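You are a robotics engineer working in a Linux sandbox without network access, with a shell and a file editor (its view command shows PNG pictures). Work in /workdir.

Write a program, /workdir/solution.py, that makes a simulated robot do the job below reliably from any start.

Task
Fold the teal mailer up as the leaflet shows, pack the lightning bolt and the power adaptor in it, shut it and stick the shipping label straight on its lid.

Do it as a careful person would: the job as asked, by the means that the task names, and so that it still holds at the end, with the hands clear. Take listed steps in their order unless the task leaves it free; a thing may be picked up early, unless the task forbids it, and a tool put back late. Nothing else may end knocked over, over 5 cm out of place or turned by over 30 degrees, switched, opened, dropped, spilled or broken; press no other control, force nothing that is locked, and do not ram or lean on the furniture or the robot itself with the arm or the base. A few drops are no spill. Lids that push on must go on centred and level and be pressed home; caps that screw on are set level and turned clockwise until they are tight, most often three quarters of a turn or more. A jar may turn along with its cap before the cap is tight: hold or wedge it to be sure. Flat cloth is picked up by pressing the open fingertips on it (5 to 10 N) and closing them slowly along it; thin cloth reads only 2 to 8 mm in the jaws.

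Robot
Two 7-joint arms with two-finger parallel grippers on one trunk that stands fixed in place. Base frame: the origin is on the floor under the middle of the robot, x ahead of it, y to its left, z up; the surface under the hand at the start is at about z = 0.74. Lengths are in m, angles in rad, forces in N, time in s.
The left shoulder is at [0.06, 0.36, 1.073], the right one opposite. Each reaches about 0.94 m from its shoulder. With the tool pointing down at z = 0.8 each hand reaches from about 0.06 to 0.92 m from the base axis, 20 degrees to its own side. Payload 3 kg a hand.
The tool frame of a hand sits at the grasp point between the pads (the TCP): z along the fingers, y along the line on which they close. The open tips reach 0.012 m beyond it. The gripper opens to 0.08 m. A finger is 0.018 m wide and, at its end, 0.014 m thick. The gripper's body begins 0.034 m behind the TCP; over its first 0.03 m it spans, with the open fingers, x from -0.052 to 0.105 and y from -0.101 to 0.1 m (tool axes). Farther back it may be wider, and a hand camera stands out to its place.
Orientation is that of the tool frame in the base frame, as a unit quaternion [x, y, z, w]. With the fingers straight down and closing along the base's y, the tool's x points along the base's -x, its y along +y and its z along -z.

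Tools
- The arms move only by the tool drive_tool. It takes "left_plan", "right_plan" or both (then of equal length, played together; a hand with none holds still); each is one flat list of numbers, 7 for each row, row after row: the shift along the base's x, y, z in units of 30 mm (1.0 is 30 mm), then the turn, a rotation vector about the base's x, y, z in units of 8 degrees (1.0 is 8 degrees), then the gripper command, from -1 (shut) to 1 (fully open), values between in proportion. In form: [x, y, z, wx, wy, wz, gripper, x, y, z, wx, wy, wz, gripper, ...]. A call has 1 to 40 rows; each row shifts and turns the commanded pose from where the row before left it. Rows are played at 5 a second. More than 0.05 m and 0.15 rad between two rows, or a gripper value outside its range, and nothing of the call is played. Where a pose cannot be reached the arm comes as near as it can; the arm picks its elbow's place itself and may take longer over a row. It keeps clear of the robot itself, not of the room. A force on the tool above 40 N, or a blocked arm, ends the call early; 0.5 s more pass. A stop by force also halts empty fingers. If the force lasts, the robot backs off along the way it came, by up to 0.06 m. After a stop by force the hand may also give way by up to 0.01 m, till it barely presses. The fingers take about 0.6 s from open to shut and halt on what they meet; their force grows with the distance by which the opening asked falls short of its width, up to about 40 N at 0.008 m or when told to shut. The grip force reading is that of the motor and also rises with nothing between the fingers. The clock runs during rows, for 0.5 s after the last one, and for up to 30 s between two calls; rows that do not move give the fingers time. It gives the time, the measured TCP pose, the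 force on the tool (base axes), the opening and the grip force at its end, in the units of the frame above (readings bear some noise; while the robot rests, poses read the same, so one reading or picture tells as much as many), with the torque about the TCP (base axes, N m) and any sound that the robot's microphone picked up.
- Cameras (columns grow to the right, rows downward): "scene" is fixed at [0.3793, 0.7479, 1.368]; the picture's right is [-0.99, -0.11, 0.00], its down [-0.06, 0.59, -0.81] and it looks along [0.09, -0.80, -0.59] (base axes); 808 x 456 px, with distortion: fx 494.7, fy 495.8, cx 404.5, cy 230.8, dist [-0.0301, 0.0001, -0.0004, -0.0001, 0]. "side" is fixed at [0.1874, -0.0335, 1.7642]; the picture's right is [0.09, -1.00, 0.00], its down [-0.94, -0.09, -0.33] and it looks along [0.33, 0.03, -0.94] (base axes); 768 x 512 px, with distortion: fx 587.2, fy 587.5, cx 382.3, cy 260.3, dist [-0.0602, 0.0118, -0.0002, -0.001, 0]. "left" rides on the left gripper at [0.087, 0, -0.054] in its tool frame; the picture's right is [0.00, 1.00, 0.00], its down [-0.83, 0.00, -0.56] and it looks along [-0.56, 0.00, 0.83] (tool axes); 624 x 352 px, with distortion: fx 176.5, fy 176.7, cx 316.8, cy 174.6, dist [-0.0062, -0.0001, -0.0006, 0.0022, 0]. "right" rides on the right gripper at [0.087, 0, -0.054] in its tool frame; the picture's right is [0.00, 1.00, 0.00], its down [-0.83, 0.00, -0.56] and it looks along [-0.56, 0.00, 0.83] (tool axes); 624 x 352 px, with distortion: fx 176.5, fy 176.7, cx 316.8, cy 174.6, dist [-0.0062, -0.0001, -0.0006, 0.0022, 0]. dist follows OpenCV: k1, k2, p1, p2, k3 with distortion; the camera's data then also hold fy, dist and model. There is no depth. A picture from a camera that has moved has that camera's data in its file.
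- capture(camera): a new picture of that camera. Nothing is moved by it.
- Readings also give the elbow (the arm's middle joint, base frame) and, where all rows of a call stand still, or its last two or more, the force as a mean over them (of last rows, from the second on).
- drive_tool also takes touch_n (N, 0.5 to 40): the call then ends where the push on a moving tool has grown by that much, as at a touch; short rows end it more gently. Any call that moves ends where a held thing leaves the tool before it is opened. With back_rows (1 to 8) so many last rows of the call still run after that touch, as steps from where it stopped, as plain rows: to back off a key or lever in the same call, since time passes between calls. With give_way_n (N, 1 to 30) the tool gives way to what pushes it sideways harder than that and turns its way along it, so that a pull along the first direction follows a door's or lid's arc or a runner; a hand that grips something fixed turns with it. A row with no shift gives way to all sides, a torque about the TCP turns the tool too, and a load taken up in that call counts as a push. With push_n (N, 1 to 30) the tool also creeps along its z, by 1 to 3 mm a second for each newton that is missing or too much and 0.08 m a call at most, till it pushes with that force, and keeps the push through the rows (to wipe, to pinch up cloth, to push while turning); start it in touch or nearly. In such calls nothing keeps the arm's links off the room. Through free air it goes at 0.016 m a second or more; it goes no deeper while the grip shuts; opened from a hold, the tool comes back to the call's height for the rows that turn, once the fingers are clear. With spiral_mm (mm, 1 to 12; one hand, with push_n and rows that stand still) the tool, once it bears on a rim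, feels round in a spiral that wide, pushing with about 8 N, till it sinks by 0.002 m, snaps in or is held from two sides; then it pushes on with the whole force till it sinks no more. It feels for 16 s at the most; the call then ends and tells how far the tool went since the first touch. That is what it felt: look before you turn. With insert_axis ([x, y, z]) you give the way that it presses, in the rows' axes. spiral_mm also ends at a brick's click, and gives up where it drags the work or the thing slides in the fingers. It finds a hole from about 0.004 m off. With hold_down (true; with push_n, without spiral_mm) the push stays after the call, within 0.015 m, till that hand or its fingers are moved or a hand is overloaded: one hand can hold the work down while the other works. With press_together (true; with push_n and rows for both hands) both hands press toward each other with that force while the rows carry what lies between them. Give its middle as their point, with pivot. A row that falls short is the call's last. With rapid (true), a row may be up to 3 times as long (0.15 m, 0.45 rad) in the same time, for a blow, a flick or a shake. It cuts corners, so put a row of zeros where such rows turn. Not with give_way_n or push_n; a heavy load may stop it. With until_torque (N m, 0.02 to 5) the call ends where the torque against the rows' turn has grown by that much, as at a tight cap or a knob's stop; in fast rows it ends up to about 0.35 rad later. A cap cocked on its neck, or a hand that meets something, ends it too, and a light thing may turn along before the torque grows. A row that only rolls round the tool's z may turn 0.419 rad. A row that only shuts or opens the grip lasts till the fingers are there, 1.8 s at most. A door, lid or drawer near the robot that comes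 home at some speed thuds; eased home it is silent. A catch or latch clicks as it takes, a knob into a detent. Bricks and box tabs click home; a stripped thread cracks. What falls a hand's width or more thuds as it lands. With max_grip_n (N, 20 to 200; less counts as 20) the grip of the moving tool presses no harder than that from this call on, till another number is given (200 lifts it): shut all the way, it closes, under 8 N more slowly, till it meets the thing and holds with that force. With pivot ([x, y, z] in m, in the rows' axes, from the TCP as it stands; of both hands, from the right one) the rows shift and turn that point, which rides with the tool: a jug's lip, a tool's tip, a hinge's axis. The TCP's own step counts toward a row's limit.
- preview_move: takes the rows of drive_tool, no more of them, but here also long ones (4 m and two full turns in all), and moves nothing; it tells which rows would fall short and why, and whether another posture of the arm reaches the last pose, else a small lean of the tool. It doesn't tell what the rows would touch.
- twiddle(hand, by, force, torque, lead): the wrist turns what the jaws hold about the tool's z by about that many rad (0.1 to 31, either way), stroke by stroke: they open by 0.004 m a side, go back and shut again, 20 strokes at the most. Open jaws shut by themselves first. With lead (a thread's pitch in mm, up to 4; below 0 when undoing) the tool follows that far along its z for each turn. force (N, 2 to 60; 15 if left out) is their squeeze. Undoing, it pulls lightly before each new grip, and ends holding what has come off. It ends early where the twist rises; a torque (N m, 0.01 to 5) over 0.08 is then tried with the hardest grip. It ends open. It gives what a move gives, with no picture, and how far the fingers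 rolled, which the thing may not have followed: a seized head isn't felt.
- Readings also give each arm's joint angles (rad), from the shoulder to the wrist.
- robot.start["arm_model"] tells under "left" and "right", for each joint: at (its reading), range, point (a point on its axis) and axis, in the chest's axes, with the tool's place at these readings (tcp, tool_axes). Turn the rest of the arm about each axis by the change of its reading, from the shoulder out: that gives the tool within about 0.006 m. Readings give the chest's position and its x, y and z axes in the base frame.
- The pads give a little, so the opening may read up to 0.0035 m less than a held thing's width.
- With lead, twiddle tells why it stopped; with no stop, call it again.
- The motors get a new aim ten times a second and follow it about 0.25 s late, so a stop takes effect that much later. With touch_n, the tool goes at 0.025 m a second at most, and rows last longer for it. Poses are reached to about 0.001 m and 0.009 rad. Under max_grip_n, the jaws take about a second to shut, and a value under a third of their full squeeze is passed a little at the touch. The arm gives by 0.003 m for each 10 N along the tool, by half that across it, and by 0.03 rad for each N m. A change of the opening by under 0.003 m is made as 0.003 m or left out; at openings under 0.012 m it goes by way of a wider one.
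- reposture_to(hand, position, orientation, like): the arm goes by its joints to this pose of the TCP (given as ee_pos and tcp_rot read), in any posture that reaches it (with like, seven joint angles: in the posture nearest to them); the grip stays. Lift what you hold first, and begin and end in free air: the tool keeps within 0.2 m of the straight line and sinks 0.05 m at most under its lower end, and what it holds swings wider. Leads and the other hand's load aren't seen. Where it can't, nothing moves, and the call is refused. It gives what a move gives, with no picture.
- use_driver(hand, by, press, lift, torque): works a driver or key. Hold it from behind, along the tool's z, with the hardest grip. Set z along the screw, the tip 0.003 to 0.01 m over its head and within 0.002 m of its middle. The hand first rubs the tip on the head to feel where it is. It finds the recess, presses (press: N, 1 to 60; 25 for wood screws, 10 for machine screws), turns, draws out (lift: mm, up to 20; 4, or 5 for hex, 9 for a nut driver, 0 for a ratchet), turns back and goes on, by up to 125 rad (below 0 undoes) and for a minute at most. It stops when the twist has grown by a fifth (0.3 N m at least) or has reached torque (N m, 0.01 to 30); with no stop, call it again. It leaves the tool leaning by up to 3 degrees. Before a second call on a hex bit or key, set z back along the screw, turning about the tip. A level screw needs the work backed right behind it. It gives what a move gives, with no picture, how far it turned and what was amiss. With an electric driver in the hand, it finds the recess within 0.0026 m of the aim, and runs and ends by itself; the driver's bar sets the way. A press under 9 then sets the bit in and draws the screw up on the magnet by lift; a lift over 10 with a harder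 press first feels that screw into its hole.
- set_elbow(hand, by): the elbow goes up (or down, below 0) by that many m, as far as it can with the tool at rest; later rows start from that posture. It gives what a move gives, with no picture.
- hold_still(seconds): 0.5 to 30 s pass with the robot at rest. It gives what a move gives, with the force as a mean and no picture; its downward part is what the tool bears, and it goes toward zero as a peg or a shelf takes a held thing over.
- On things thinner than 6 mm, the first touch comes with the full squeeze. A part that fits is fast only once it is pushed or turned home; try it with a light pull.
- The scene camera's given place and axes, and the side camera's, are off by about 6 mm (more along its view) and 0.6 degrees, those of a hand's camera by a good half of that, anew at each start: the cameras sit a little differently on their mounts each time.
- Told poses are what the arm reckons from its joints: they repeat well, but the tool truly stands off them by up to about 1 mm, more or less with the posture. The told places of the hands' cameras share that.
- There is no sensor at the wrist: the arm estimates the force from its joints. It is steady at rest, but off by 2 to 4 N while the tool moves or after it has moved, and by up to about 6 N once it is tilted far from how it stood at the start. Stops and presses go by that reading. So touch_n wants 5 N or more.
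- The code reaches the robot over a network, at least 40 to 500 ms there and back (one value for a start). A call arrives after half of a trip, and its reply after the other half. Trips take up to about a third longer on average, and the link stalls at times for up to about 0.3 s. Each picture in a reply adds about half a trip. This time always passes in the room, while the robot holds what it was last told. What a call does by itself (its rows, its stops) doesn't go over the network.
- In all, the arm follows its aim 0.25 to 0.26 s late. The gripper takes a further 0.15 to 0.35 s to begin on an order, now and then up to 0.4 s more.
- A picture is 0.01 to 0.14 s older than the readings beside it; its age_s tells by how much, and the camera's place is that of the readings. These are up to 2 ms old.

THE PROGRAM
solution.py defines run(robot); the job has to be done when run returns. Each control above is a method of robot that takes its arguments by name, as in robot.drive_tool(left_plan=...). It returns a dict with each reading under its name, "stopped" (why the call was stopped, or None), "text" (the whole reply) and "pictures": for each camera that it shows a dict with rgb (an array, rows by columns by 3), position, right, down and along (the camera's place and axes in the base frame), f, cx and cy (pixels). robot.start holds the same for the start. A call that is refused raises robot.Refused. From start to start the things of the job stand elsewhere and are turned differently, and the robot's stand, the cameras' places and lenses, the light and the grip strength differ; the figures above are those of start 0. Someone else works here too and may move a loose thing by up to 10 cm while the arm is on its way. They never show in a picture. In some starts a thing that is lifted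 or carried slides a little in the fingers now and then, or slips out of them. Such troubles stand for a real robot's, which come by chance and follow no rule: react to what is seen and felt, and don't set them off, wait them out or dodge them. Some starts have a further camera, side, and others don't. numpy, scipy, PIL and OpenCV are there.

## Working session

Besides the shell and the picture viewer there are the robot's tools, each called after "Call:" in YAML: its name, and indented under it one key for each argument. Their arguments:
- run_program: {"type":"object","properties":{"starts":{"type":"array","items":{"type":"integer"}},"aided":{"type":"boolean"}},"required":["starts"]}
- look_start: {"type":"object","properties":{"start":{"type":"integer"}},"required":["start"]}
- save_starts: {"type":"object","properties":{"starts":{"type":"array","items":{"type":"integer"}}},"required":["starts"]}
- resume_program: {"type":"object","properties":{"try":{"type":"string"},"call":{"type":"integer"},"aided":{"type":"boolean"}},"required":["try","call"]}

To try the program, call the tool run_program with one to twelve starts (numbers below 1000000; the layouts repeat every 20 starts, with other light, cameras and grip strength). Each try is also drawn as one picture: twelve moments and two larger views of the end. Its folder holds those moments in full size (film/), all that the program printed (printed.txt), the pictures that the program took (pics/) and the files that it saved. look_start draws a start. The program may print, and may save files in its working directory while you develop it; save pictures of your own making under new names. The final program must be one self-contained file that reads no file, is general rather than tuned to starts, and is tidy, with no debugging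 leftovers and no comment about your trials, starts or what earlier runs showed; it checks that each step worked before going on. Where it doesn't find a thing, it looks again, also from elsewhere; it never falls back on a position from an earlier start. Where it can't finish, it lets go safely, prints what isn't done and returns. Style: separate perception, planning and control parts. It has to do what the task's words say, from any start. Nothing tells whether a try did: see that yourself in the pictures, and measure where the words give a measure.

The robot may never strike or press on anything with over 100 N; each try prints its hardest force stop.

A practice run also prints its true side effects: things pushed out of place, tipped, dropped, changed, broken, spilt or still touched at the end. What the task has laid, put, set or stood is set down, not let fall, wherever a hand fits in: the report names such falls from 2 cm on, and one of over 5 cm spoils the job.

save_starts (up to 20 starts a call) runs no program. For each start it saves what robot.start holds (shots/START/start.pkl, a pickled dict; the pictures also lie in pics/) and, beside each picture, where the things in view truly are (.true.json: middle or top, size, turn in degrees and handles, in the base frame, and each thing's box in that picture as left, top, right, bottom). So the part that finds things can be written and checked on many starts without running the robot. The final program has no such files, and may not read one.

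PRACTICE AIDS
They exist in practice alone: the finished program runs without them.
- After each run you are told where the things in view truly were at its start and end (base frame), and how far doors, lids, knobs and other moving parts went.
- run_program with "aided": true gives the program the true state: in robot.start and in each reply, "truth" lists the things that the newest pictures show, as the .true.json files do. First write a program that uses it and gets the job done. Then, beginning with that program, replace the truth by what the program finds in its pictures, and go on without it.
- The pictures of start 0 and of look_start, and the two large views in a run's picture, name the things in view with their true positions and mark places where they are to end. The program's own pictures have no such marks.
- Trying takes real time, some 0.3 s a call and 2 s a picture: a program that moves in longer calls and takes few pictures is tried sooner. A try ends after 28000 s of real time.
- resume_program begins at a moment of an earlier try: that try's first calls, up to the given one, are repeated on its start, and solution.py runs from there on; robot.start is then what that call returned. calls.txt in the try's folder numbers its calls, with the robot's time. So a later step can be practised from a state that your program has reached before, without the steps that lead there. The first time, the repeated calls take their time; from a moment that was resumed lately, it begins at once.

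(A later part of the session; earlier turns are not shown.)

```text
truly, at the end (base frame, m): teal mailer middle [0.47, 0.005, 0.741], turned -89.0 degrees; lightning bolt middle [0.467, 0.029, 0.751], turned -46.0 degrees; teal mailer inside top [0.474, 0.005, 0.743], turned -89.0 degrees; power adaptor middle [0.463, -0.033, 0.754], turned 1.0 degrees; shipping label middle [0.472, -0.018, 0.804], turned -90.0 degrees; teal mailer right wall top middle [0.471, -0.085, 0.805], turned to 89.1 degrees (shut 90.0, open 0.0); teal mailer left wall top middle [0.469, 0.095, 0.805], turned to 87.3 degrees (shut 90.0, open 0.0); teal mailer right lid wing middle [0.472, -0.075, 0.779], turned to 93.9 degrees (shut 90.0, open 0.0); teal mailer left lid wing middle [0.47, 0.086, 0.779], turned to 93.9 degrees (shut 90.0, open 0.0); teal mailer right outer wall middle [0.471, -0.088, 0.773], turned to 89.6 degrees (shut 90.0, open 0.0); teal mailer left outer wall middle [0.469, 0.099, 0.773], turned to 89.6 degrees (shut 90.0, open 0.0); teal mailer right inner wall middle [0.471, -0.081, 0.774], turned to 90.2 degrees (shut 90.0, open 0.0); teal mailer left inner wall middle [0.469, 0.091, 0.774], turned to 92.0 degrees (shut 90.0, open 0.0); teal mailer right front ear middle [0.439, -0.085, 0.772], turned to 89.5 degrees (shut 90.0, open 0.0); teal mailer left back ear middle [0.5, 0.096, 0.771], turned to 89.5 degrees (shut 90.0, open 0.0); teal mailer left front ear middle [0.437, 0.095, 0.772], turned to 89.5 degrees (shut 90.0, open 0.0)
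truly, parts that move: teal mailer right lid wing turns from 90 (shut) to 0 (open) degrees: 0 at the start, -0.9 to 162.8 on the way, 93.9 at the end; teal mailer right back ear turns from 90 (shut) to 0 (open) degrees: 0 at the start, -13.8 to 148.7 on the way, 89.5 at the end; teal mailer right wall top turns from 90 (shut) to 0 (open) degrees: 0 at the start, -0.6 to 98.1 on the way, 89.1 at the end; teal mailer right inner wall turns from 90 (shut) to 0 (open) degrees: 0 at the start, -0.3 to 108.6 on the way, 90.2 at the end; teal mailer right outer wall turns from 90 (shut) to 0 (open) degrees: -0 at the start, -2.6 to 90.3 on the way, 89.6 at the end; teal mailer lid turns from 90 (shut) to 0 (open) degrees: -0 at the start, -0 to 91.5 on the way, 91.5 at the end; teal mailer back wall turns from 90 (shut) to 0 (open) degrees: -0 at the start, -0.6 to 142.7 on the way, 90.9 at the end; teal mailer tuck flap turns from 90 (shut) to 0 (open) degrees: -0 at the start, -15.5 to 121.9 on the way, 88.1 at the end
The mailer is folded, packed, shut and labelled.

start 312: the program ran to its end; ended at 1067 s after 483 calls; force stops 0; side effects: none; picture: runs/098_start312/film.png
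truly, at the start (base frame, m): teal mailer middle [0.636, -0.005, 0.741], turned 157.0 degrees; lightning bolt middle [0.575, 0.421, 0.748], turned 95.0 degrees; teal mailer inside top [0.634, -0.009, 0.743], turned 157.0 degrees; power adaptor middle [0.778, 0.179, 0.751], turned 23.0 degrees; shipping label middle [0.658, -0.345, 0.815], turned -90.0 degrees; label feeder middle [0.696, -0.345, 0.777], turned -90.0 degrees; teal mailer tuck flap middle [0.534, -0.241, 0.741], turned to -0.0 degrees (shut 90.0, open 0.0); teal mailer left lid wing middle [0.663, -0.207, 0.741], turned to 0.0 degrees (shut 90.0, open 0.0); teal mailer lid middle [0.567, -0.165, 0.741], turned to -0.0 degrees (shut 90.0, open 0.0); teal mailer left back ear middle [0.707, -0.13, 0.741], turned to 0.0 degrees (shut 90.0, open 0.0); teal mailer back wall middle [0.601, -0.086, 0.741], turned to -0.0 degrees (shut 90.0, open 0.0); teal mailer right front ear middle [0.565, 0.12, 0.741], turned to -0.0 degrees (shut 90.0, open 0.0); teal mailer right lid wing middle [0.47, -0.124, 0.741], turned to 0.0 degrees (shut 90.0, open 0.0); teal mailer front wall middle [0.671, 0.075, 0.741], turned to 0.0 degrees (shut 90.0, open 0.0); teal mailer right back ear middle [0.496, -0.039, 0.741], turned to 0.0 degrees (shut 90.0, open 0.0); teal mailer left outer wall middle [0.751, -0.055, 0.741], turned to -0.0 degrees (shut 90.0, open 0.0)
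truly, at the end (base frame, m): teal mailer middle [0.468, 0.005, 0.741], turned -91.0 degrees; lightning bolt middle [0.464, 0.028, 0.751], turned 132.0 degrees; teal mailer inside top [0.472, 0.005, 0.743], turned -91.0 degrees; shipping label middle [0.473, -0.018, 0.806], turned -91.0 degrees; teal mailer right wall top middle [0.467, -0.085, 0.805], turned to 89.6 degrees (shut 90.0, open 0.0); teal mailer left wall top middle [0.469, 0.095, 0.805], turned to 87.6 degrees (shut 90.0, open 0.0); teal mailer right lid wing middle [0.467, -0.076, 0.781], turned to 93.3 degrees (shut 90.0, open 0.0); teal mailer left lid wing middle [0.47, 0.085, 0.781], turned to 94.3 degrees (shut 90.0, open 0.0); teal mailer right outer wall middle [0.466, -0.088, 0.773], turned to 89.6 degrees (shut 90.0, open 0.0); teal mailer left outer wall middle [0.469, 0.099, 0.773], turned to 89.6 degrees (shut 90.0, open 0.0); teal mailer right inner wall middle [0.467, -0.081, 0.774], turned to 89.7 degrees (shut 90.0, open 0.0); teal mailer left inner wall middle [0.469, 0.091, 0.774], turned to 91.7 degrees (shut 90.0, open 0.0); teal mailer right back ear middle [0.498, -0.085, 0.771], turned to 89.5 degrees (shut 90.0, open 0.0); teal mailer left front ear middle [0.437, 0.096, 0.772], turned to 89.5 degrees (shut 90.0, open 0.0); teal mailer right front ear middle [0.435, -0.085, 0.772], turned to 89.5 degrees (shut 90.0, open 0.0); teal mailer left back ear middle [0.5, 0.095, 0.771], turned to 89.5 degrees (shut 90.0, open 0.0)
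truly, parts that move: teal mailer tuck flap turns from 90 (shut) to 0 (open) degrees: -0 at the start, -1.2 to 119.9 on the way, 89.9 at the end; teal mailer left lid wing turns from 90 (shut) to 0 (open) degrees: 0 at the start, -42 to 162.6 on the way, 94.3 at the end; teal mailer lid turns from 90 (shut) to 0 (open) degrees: -0 at the start, -0 to 89.8 on the way, 89.7 at the end; teal mailer left back ear turns from 90 (shut) to 0 (open) degrees: 0 at the start, -18 to 152.3 on the way, 89.5 at the end; teal mailer back wall turns from 90 (shut) to 0 (open) degrees: -0 at the start, -0.4 to 144.4 on the way, 90.6 at the end; teal mailer right front ear turns from 90 (shut) to 0 (open) degrees: -0 at the start, -14.4 to 145.6 on the way, 89.5 at the end; teal mailer right lid wing turns from 90 (shut) to 0 (open) degrees: 0 at the start, -1 to 161.2 on the way, 93.3 at the end; teal mailer front wall turns from 90 (shut) to 0 (open) degrees: 0 at the start, 0 to 143.3 on the way, 89.4 at the end
Trouble in packing the power adaptor: stopped in row 11 (left hand): the held thing left the tool
The mailer is folded, packed, shut and labelled.

start 318: the program ran to its end; ended at 968 s after 466 calls; force stops 1, the hardest at 40 N; side effects: none; picture: runs/098_start318/film.png
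truly, at the start (base frame, m): teal mailer middle [0.549, -0.008, 0.741], turned -61.0 degrees; lightning bolt middle [0.799, 0.331, 0.748], turned -48.0 degrees; teal mailer inside top [0.553, -0.006, 0.743], turned -61.0 degrees; power adaptor middle [0.525, 0.327, 0.751], turned -128.0 degrees; shipping label middle [0.655, -0.294, 0.815], turned -76.0 degrees; teal mailer left inner wall middle [0.455, 0.162, 0.741], turned to 0.0 degrees (shut 90.0, open 0.0); teal mailer right front ear middle [0.529, -0.15, 0.741], turned to -0.0 degrees (shut 90.0, open 0.0); teal mailer left wall top middle [0.472, 0.132, 0.741], turned to 0.0 degrees (shut 90.0, open 0.0); teal mailer right outer wall middle [0.61, -0.117, 0.741], turned to -0.0 degrees (shut 90.0, open 0.0); teal mailer right wall top middle [0.627, -0.147, 0.741], turned to 0.0 degrees (shut 90.0, open 0.0); teal mailer right inner wall middle [0.643, -0.177, 0.741], turned to 0.0 degrees (shut 90.0, open 0.0); teal mailer front wall middle [0.472, -0.05, 0.741], turned to 0.0 degrees (shut 90.0, open 0.0); teal mailer left outer wall middle [0.489, 0.102, 0.741], turned to -0.0 degrees (shut 90.0, open 0.0); label feeder middle [0.692, -0.285, 0.777], turned -76.0 degrees; teal mailer left back ear middle [0.569, 0.135, 0.741], turned to 0.0 degrees (shut 90.0, open 0.0); teal mailer right back ear middle [0.681, -0.066, 0.741], turned to 0.0 degrees (shut 90.0, open 0.0)
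truly, at the end (base frame, m): teal mailer middle [0.47, 0.012, 0.741], turned -90.0 degrees; lightning bolt middle [0.472, 0.038, 0.751], turned -46.0 degrees; teal mailer inside top [0.474, 0.012, 0.743], turned -90.0 degrees; power adaptor middle [0.465, -0.026, 0.754], turned -1.0 degrees; shipping label middle [0.47, -0.013, 0.804], turned -91.0 degrees; teal mailer left wall top middle [0.471, 0.102, 0.805], turned to 87.8 degrees (shut 90.0, open 0.0); teal mailer right wall top middle [0.469, -0.078, 0.804], turned to 91.2 degrees (shut 90.0, open 0.0); teal mailer left lid wing middle [0.472, 0.093, 0.779], turned to 93.4 degrees (shut 90.0, open 0.0); teal mailer right lid wing middle [0.471, -0.07, 0.779], turned to 91.0 degrees (shut 90.0, open 0.0); teal mailer left outer wall middle [0.471, 0.106, 0.773], turned to 89.6 degrees (shut 90.0, open 0.0); teal mailer right outer wall middle [0.469, -0.082, 0.773], turned to 89.6 degrees (shut 90.0, open 0.0); teal mailer left inner wall middle [0.471, 0.098, 0.774], turned to 91.5 degrees (shut 90.0, open 0.0); teal mailer right inner wall middle [0.469, -0.074, 0.773], turned to 88.1 degrees (shut 90.0, open 0.0); teal mailer left front ear middle [0.439, 0.102, 0.772], turned to 89.5 degrees (shut 90.0, open 0.0); teal mailer left back ear middle [0.502, 0.102, 0.771], turned to 89.5 degrees (shut 90.0, open 0.0); teal mailer right back ear middle [0.5, -0.078, 0.771], turned to 89.5 degrees (shut 90.0, open 0.0)
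truly, parts that move: teal mailer left inner wall turns from 90 (shut) to 0 (open) degrees: 0 at the start, 0 to 122.3 on the way, 91.5 at the end; teal mailer right front ear turns from 90 (shut) to 0 (open) degrees: -0 at the start, -15.4 to 147.1 on the way, 89.5 at the end; teal mailer left wall top turns from 90 (shut) to 0 (open) degrees: 0 at the start, -0.3 to 89.8 on the way, 87.8 at the end; teal mailer right outer wall turns from 90 (shut) to 0 (open) degrees: -0 at the start, -2.5 to 89.9 on the way, 89.6 at the end; teal mailer right wall top turns from 90 (shut) to 0 (open) degrees: 0 at the start, -0.6 to 98.6 on the way, 91.2 at the end; teal mailer right inner wall turns from 90 (shut) to 0 (open) degrees: 0 at the start, -0.3 to 89.7 on the way, 88.1 at the end; teal mailer front wall turns from 90 (shut) to 0 (open) degrees: 0 at the start, 0 to 143.7 on the way, 89.4 at the end; teal mailer left outer wall turns from 90 (shut) to 0 (open) degrees: -0 at the start, -0.5 to 90.4 on the way, 89.6 at the end
The mailer is folded, packed, shut and labelled.

start 305: the program ran to its end; ended at 971 s after 463 calls; force stops 0; side effects: none; picture: runs/098_start305/film.png
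truly, at the start (base frame, m): teal mailer middle [0.54, -0.007, 0.741], turned -116.0 degrees; lightning bolt middle [0.521, 0.299, 0.748], turned -13.0 degrees; teal mailer inside top [0.543, -0.009, 0.743], turned -116.0 degrees; power adaptor middle [0.666, 0.254, 0.751], turned -8.0 degrees; shipping label middle [0.763, -0.259, 0.815], turned -127.0 degrees; teal mailer right back ear middle [0.568, -0.148, 0.741], turned to 0.0 degrees (shut 90.0, open 0.0); teal mailer right wall top middle [0.471, -0.151, 0.741], turned to 0.0 degrees (shut 90.0, open 0.0); teal mailer right outer wall middle [0.486, -0.12, 0.741], turned to -0.0 degrees (shut 90.0, open 0.0); teal mailer right lid wing middle [0.652, -0.177, 0.741], turned to 0.0 degrees (shut 90.0, open 0.0); teal mailer right inner wall middle [0.456, -0.182, 0.741], turned to 0.0 degrees (shut 90.0, open 0.0); teal mailer back wall middle [0.619, -0.045, 0.741], turned to -0.0 degrees (shut 90.0, open 0.0); teal mailer left inner wall middle [0.623, 0.168, 0.741], turned to 0.0 degrees (shut 90.0, open 0.0); teal mailer lid middle [0.697, -0.082, 0.741], turned to -0.0 degrees (shut 90.0, open 0.0); teal mailer right front ear middle [0.412, -0.073, 0.741], turned to -0.0 degrees (shut 90.0, open 0.0); teal mailer left wall top middle [0.609, 0.137, 0.741], turned to 0.0 degrees (shut 90.0, open 0.0); teal mailer left front ear middle [0.511, 0.134, 0.741], turned to -0.0 degrees (shut 90.0, open 0.0)
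truly, at the end (base frame, m): teal mailer middle [0.47, 0.007, 0.741], turned -91.0 degrees; lightning bolt middle [0.47, 0.032, 0.751], turned -46.0 degrees; teal mailer inside top [0.474, 0.007, 0.743], turned -91.0 degrees; power adaptor middle [0.463, -0.032, 0.754], turned 0.0 degrees; shipping label middle [0.476, -0.015, 0.804], turned -90.0 degrees; teal mailer left wall top middle [0.471, 0.098, 0.805], turned to 87.3 degrees (shut 90.0, open 0.0); teal mailer right wall top middle [0.469, -0.083, 0.804], turned to 91.1 degrees (shut 90.0, open 0.0); teal mailer right lid wing middle [0.47, -0.073, 0.779], turned to 94.4 degrees (shut 90.0, open 0.0); teal mailer left lid wing middle [0.472, 0.088, 0.779], turned to 93.3 degrees (shut 90.0, open 0.0); teal mailer right outer wall middle [0.469, -0.086, 0.773], turned to 89.6 degrees (shut 90.0, open 0.0); teal mailer left outer wall middle [0.471, 0.101, 0.773], turned to 89.6 degrees (shut 90.0, open 0.0); teal mailer left inner wall middle [0.471, 0.094, 0.774], turned to 92.1 degrees (shut 90.0, open 0.0); teal mailer right inner wall middle [0.469, -0.079, 0.773], turned to 88.2 degrees (shut 90.0, open 0.0); teal mailer left front ear middle [0.439, 0.098, 0.772], turned to 89.5 degrees (shut 90.0, open 0.0); teal mailer right back ear middle [0.5, -0.083, 0.771], turned to 89.5 degrees (shut 90.0, open 0.0); teal mailer right front ear middle [0.437, -0.082, 0.772], turned to 89.5 degrees (shut 90.0, open 0.0)
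truly, parts that move: teal mailer right back ear turns from 90 (shut) to 0 (open) degrees: 0 at the start, -15.9 to 151.4 on the way, 89.5 at the end; teal mailer right wall top turns from 90 (shut) to 0 (open) degrees: 0 at the start, -0.4 to 96.5 on the way, 91.1 at the end; teal mailer right outer wall turns from 90 (shut) to 0 (open) degrees: -0 at the start, -2.3 to 90.2 on the way, 89.6 at the end; teal mailer right lid wing turns from 90 (shut) to 0 (open) degrees: 0 at the start, -0.8 to 162.8 on the way, 94.4 at the end; teal mailer right inner wall turns from 90 (shut) to 0 (open) degrees: 0 at the start, -0.2 to 94.9 on the way, 88.2 at the end; teal mailer back wall turns from 90 (shut) to 0 (open) degrees: -0 at the start, -0.2 to 143.5 on the way, 90.9 at the end; teal mailer left inner wall turns from 90 (shut) to 0 (open) degrees: 0 at the start, 0 to 121.1 on the way, 92.1 at the end; teal mailer lid turns from 90 (shut) to 0 (open) degrees: -0 at the start, -0 to 91.5 on the way, 91.5 at the end
The mailer is folded, packed, shut and labelled.

start 300: the program ran to its end; ended at 998 s after 489 calls; force stops 0; side effects: none; picture: runs/098_start300/film.png
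truly, at the start (base frame, m): teal mailer middle [0.535, 0.075, 0.741], turned 140.0 degrees; lightning bolt middle [0.68, 0.281, 0.748], turned 112.0 degrees; teal mailer inside top [0.533, 0.072, 0.743], turned 140.0 degrees; power adaptor middle [0.425, 0.298, 0.751], turned 123.0 degrees; shipping label middle [0.483, -0.34, 0.815], turned -65.0 degrees; teal mailer right front ear middle [0.504, 0.216, 0.741], turned to -0.0 degrees (shut 90.0, open 0.0); teal mailer right inner wall middle [0.388, 0.201, 0.741], turned to 0.0 degrees (shut 90.0, open 0.0); teal mailer right wall top middle [0.414, 0.179, 0.741], turned to 0.0 degrees (shut 90.0, open 0.0); teal mailer left inner wall middle [0.683, -0.051, 0.741], turned to 0.0 degrees (shut 90.0, open 0.0); teal mailer right outer wall middle [0.44, 0.156, 0.741], turned to -0.0 degrees (shut 90.0, open 0.0); teal mailer left wall top middle [0.657, -0.029, 0.741], turned to 0.0 degrees (shut 90.0, open 0.0); teal mailer left back ear middle [0.567, -0.065, 0.741], turned to 0.0 degrees (shut 90.0, open 0.0); teal mailer left outer wall middle [0.63, -0.006, 0.741], turned to -0.0 degrees (shut 90.0, open 0.0); mailer leaflet middle [0.887, -0.007, 0.873], turned -90.0 degrees; teal mailer left lid wing middle [0.502, -0.126, 0.741], turned to 0.0 degrees (shut 90.0, open 0.0); teal mailer front wall middle [0.592, 0.142, 0.741], turned to 0.0 degrees (shut 90.0, open 0.0)
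truly, at the end (base frame, m): teal mailer middle [0.476, 0.004, 0.741], turned -94.0 degrees; lightning bolt middle [0.477, 0.027, 0.751], turned 131.0 degrees; teal mailer inside top [0.48, 0.004, 0.743], turned -94.0 degrees; power adaptor middle [0.467, -0.032, 0.754], turned 175.0 degrees; shipping label middle [0.474, -0.018, 0.804], turned -93.0 degrees; teal mailer right wall top middle [0.47, -0.086, 0.805], turned to 90.0 degrees (shut 90.0, open 0.0); teal mailer left wall top middle [0.483, 0.094, 0.805], turned to 86.6 degrees (shut 90.0, open 0.0); teal mailer right lid wing middle [0.471, -0.076, 0.779], turned to 92.5 degrees (shut 90.0, open 0.0); teal mailer left lid wing middle [0.483, 0.084, 0.779], turned to 95.2 degrees (shut 90.0, open 0.0); teal mailer right outer wall middle [0.469, -0.089, 0.773], turned to 89.6 degrees (shut 90.0, open 0.0); teal mailer left outer wall middle [0.483, 0.098, 0.773], turned to 89.6 degrees (shut 90.0, open 0.0); teal mailer right inner wall middle [0.47, -0.082, 0.774], turned to 89.4 degrees (shut 90.0, open 0.0); teal mailer left inner wall middle [0.482, 0.091, 0.774], turned to 92.8 degrees (shut 90.0, open 0.0); teal mailer right back ear middle [0.5, -0.088, 0.771], turned to 89.5 degrees (shut 90.0, open 0.0); teal mailer left front ear middle [0.451, 0.097, 0.772], turned to 89.5 degrees (shut 90.0, open 0.0); teal mailer right front ear middle [0.438, -0.083, 0.772], turned to 89.5 degrees (shut 90.0, open 0.0)
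truly, parts that move: teal mailer right front ear turns from 90 (shut) to 0 (open) degrees: -0 at the start, -14.7 to 146.4 on the way, 89.5 at the end; teal mailer right inner wall turns from 90 (shut) to 0 (open) degrees: 0 at the start, -0.6 to 101.7 on the way, 89.4 at the end; teal mailer right wall top turns from 90 (shut) to 0 (open) degrees: 0 at the start, -0.8 to 98.4 on the way, 90 at the end; teal mailer left inner wall turns from 90 (shut) to 0 (open) degrees: 0 at the start, 0 to 121.2 on the way, 92.8 at the end; teal mailer right outer wall turns from 90 (shut) to 0 (open) degrees: -0 at the start, -3.1 to 90.5 on the way, 89.6 at the end; teal mailer left wall top turns from 90 (shut) to 0 (open) degrees: 0 at the start, -0.2 to 89 on the way, 86.6 at the end; teal mailer left back ear turns from 90 (shut) to 0 (open) degrees: 0 at the start, -13.4 to 154.2 on the way, 89.5 at the end; teal mailer left outer wall turns from 90 (shut) to 0 (open) degrees: -0 at the start, -0 to 90.4 on the way, 89.6 at the end
The mailer is folded, packed, shut and labelled.
```

```bash
cd /workdir && cmp solution.py old/final_098.py && echo same && wc solution.py && cat tools/ends.py && python3 tools/ends.py 098 && ls runs 2>/dev/null | tail -12; ls
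```

```text
same
 1859 10961 91532 solution.py
import sys,glob,re
from PIL import Image,ImageDraw
ds=sorted(glob.glob('/workdir/runs/'+sys.argv[1]+'*')); W,H=300,300
S=Image.new('RGB',(W*5,H*((2*len(ds)+4)//5) if len(sys.argv)>2 else H*((len(ds)+4)//5)))
for i,d in enumerate(ds):
    p=sorted(glob.glob(d+'/pics/*_right.png'),key=lambda p:int(re.search(r'(\d+)_right',p)[1]))[-1]
    im=Image.open(p).convert('RGB').crop((262,70,362,170)).resize((W,H),Image.LANCZOS); ImageDraw.Draw(im).text((4,4),d.split('/')[-1],fill=(255,255,0)); S.paste(im,(i%5*W,i//5*H))
S.save('/workdir/view/ends.png')
097_start102
097_start210
098_start300
098_start302
098_start305
098_start309
098_start310
098_start312
098_start313
098_start314
098_start315
098_start318
__pycache__
b.sh
dry.sh
final.sh
old
p.sh
pics
runs
shots
solution.py
src
start0
tools
view
```

View /workdir/view/ends.png

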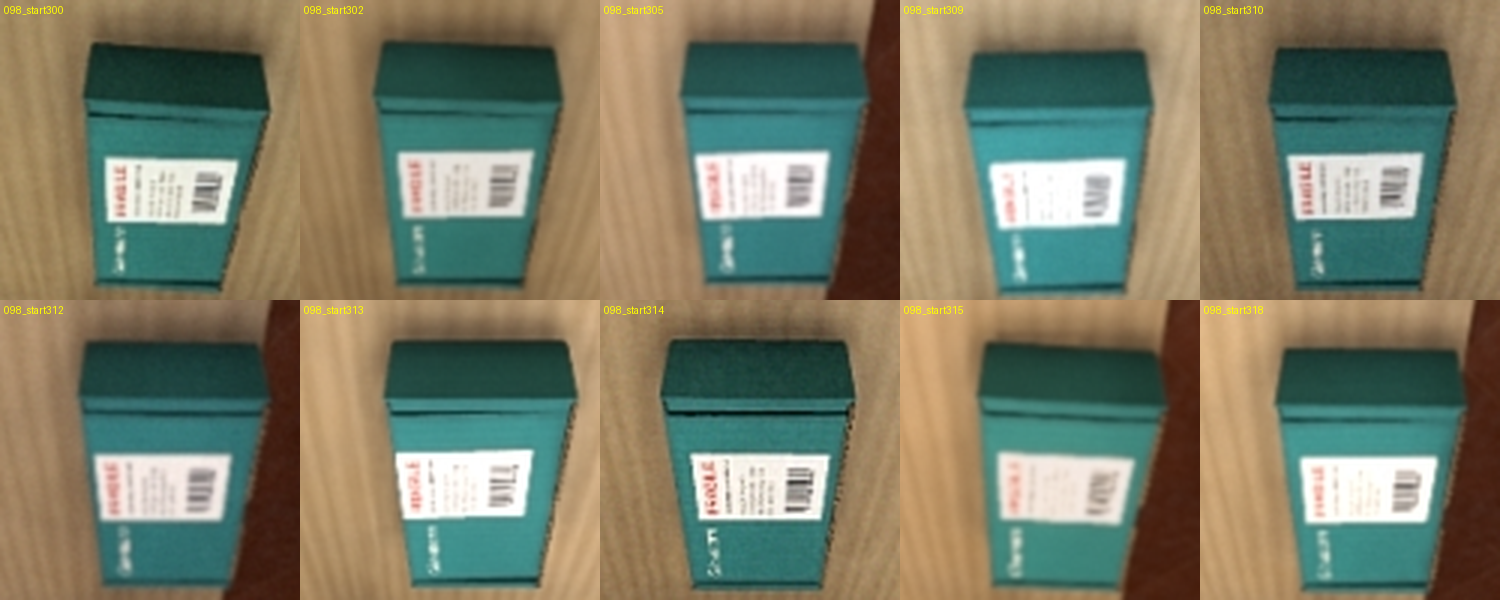

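```bash
cd /workdir && ls runs/098_start312 runs/098_start312/film && cat runs/098_start312/printed.txt && ls runs/098_start312/pics | wc -l && cat p.sh
```

```text
runs/098_start312:
calls.txt
film
film.png
pics
printed.txt
solution.py

runs/098_start312/film:
00_0s.png
01_41s.png
02_73s.png
03_116s.png
04_177s.png
05_259s.png
06_324s.png
07_458s.png
08_634s.png
09_788s.png
10_923s.png
11_1067s.png
Trouble in packing the power adaptor: stopped in row 11 (left hand): the held thing left the tool
The mailer is folded, packed, shut and labelled.
210
#!/bin/bash
# usage: p.sh run [from-regex] [to-regex] [width]
cd /workdir; d=$(ls -d runs/${1:-*} | tail -1); sed -n "/${2:-.}/,/${3:-zzzz}/p" $d/dbg.txt | sed -e "${J:-s/ J\[[^]]*\]//g}" -e 's/ EST  TRUE $//' -e 's/  */ /g' -e 's/(the readings are from after the stop)//' | cut -c1-${4:-170}
```

View /workdir/runs/098_start312/film.png

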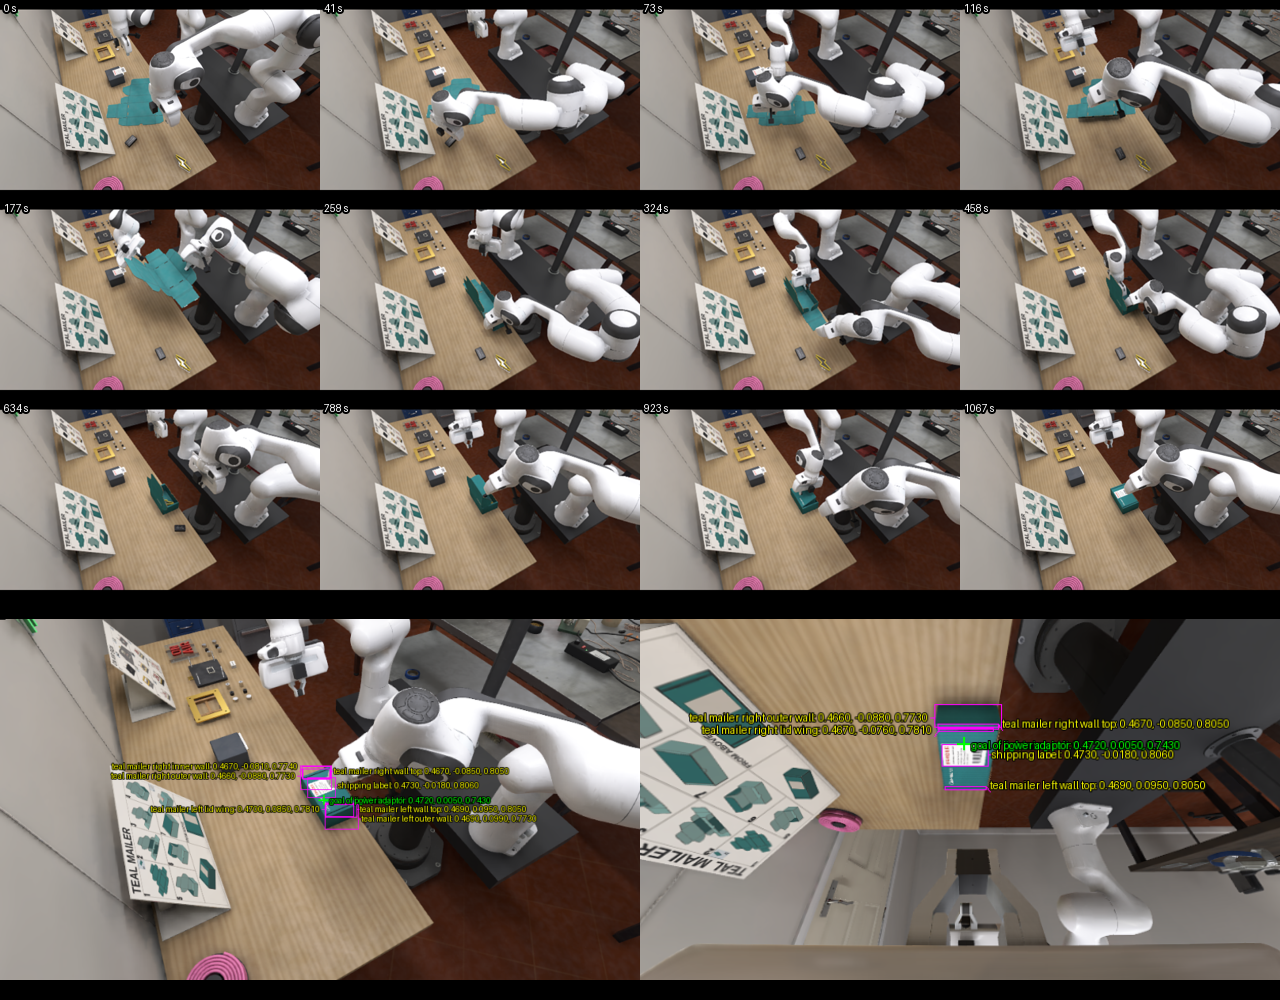

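```bash
cd /workdir && grep -n "left the tool" runs/098_start312/calls.txt | head; wc -l runs/098_start312/calls.txt; head -5 runs/098_start312/calls.txt | cut -c1-200; ls runs/098_start312/pics/*.png | sed 's/.*\///' | tr '\n' ' '
```

```text
483 runs/098_start312/calls.txt
1 2.2 s drive_tool
2 3.6 s hold_still
3 4.0 s capture
4 4.5 s capture
5 6.4 s drive_tool
000_left.png 000_right.png 000_scene.png 000_side.png 003_right.png 004_left.png 011_right.png 012_left.png 016_right.png 017_left.png 021_right.png 022_left.png 029_left.png 032_left.png 048_right.png 049_left.png 054_right.png 055_left.png 069_right.png 070_left.png 080_right.png 081_left.png 089_right.png 090_left.png 100_right.png 117_right.png 118_left.png 125_right.png 126_left.png 130_right.png 131_left.png 150_right.png 151_left.png 156_right.png 157_left.png 177_left.png 204_right.png 205_left.png 209_right.png 210_left.png 225_right.png 264_right.png 265_left.png 268_right.png 270_left.png 276_left.png 279_left.png 285_right.png 289_left.png 297_left.png 301_right.png 302_left.png 305_right.png 306_left.png 313_left.png 316_left.png 325_right.png 326_left.png 330_right.png 331_left.png 337_left.png 340_left.png 346_right.png 349_left.png 358_left.png 362_right.png 363_left.png 368_right.png 369_left.png 385_right.png 386_left.png 390_right.png 391_left.png 406_right.png 407_left.png 411_right.png 412_left.png 415_right.png 416_left.png 432_right.png 433_left.png 436_right.png 437_left.png 441_right.png 442_left.png 450_right.png 451_left.png 454_right.png 455_left.png 460_right.png 461_left.png 472_right.png 473_left.png 477_right.png 480_right.png 486_right.png 489_left.png 500_right.png 501_left.png 503_right.png 504_left.png 533_right.png 534_left.png 537_right.png 538_left.png 
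```

```bash
cd /workdir && python3 - <<'E'
from PIL import Image,ImageDraw
n=['313_left','316_left','326_left','337_left','340_left','346_right','349_left','358_left','363_left']
S=Image.new('RGB',(624*3,352*3))
for i,k in enumerate(n):
    im=Image.open(f'runs/098_start312/pics/{k}.png').convert('RGB'); ImageDraw.Draw(im).text((4,4),k,fill=(255,255,0)); S.paste(im,(i%3*624,i//3*352))
S.save('view/a312.png')
E
```

```text
(no output)
```

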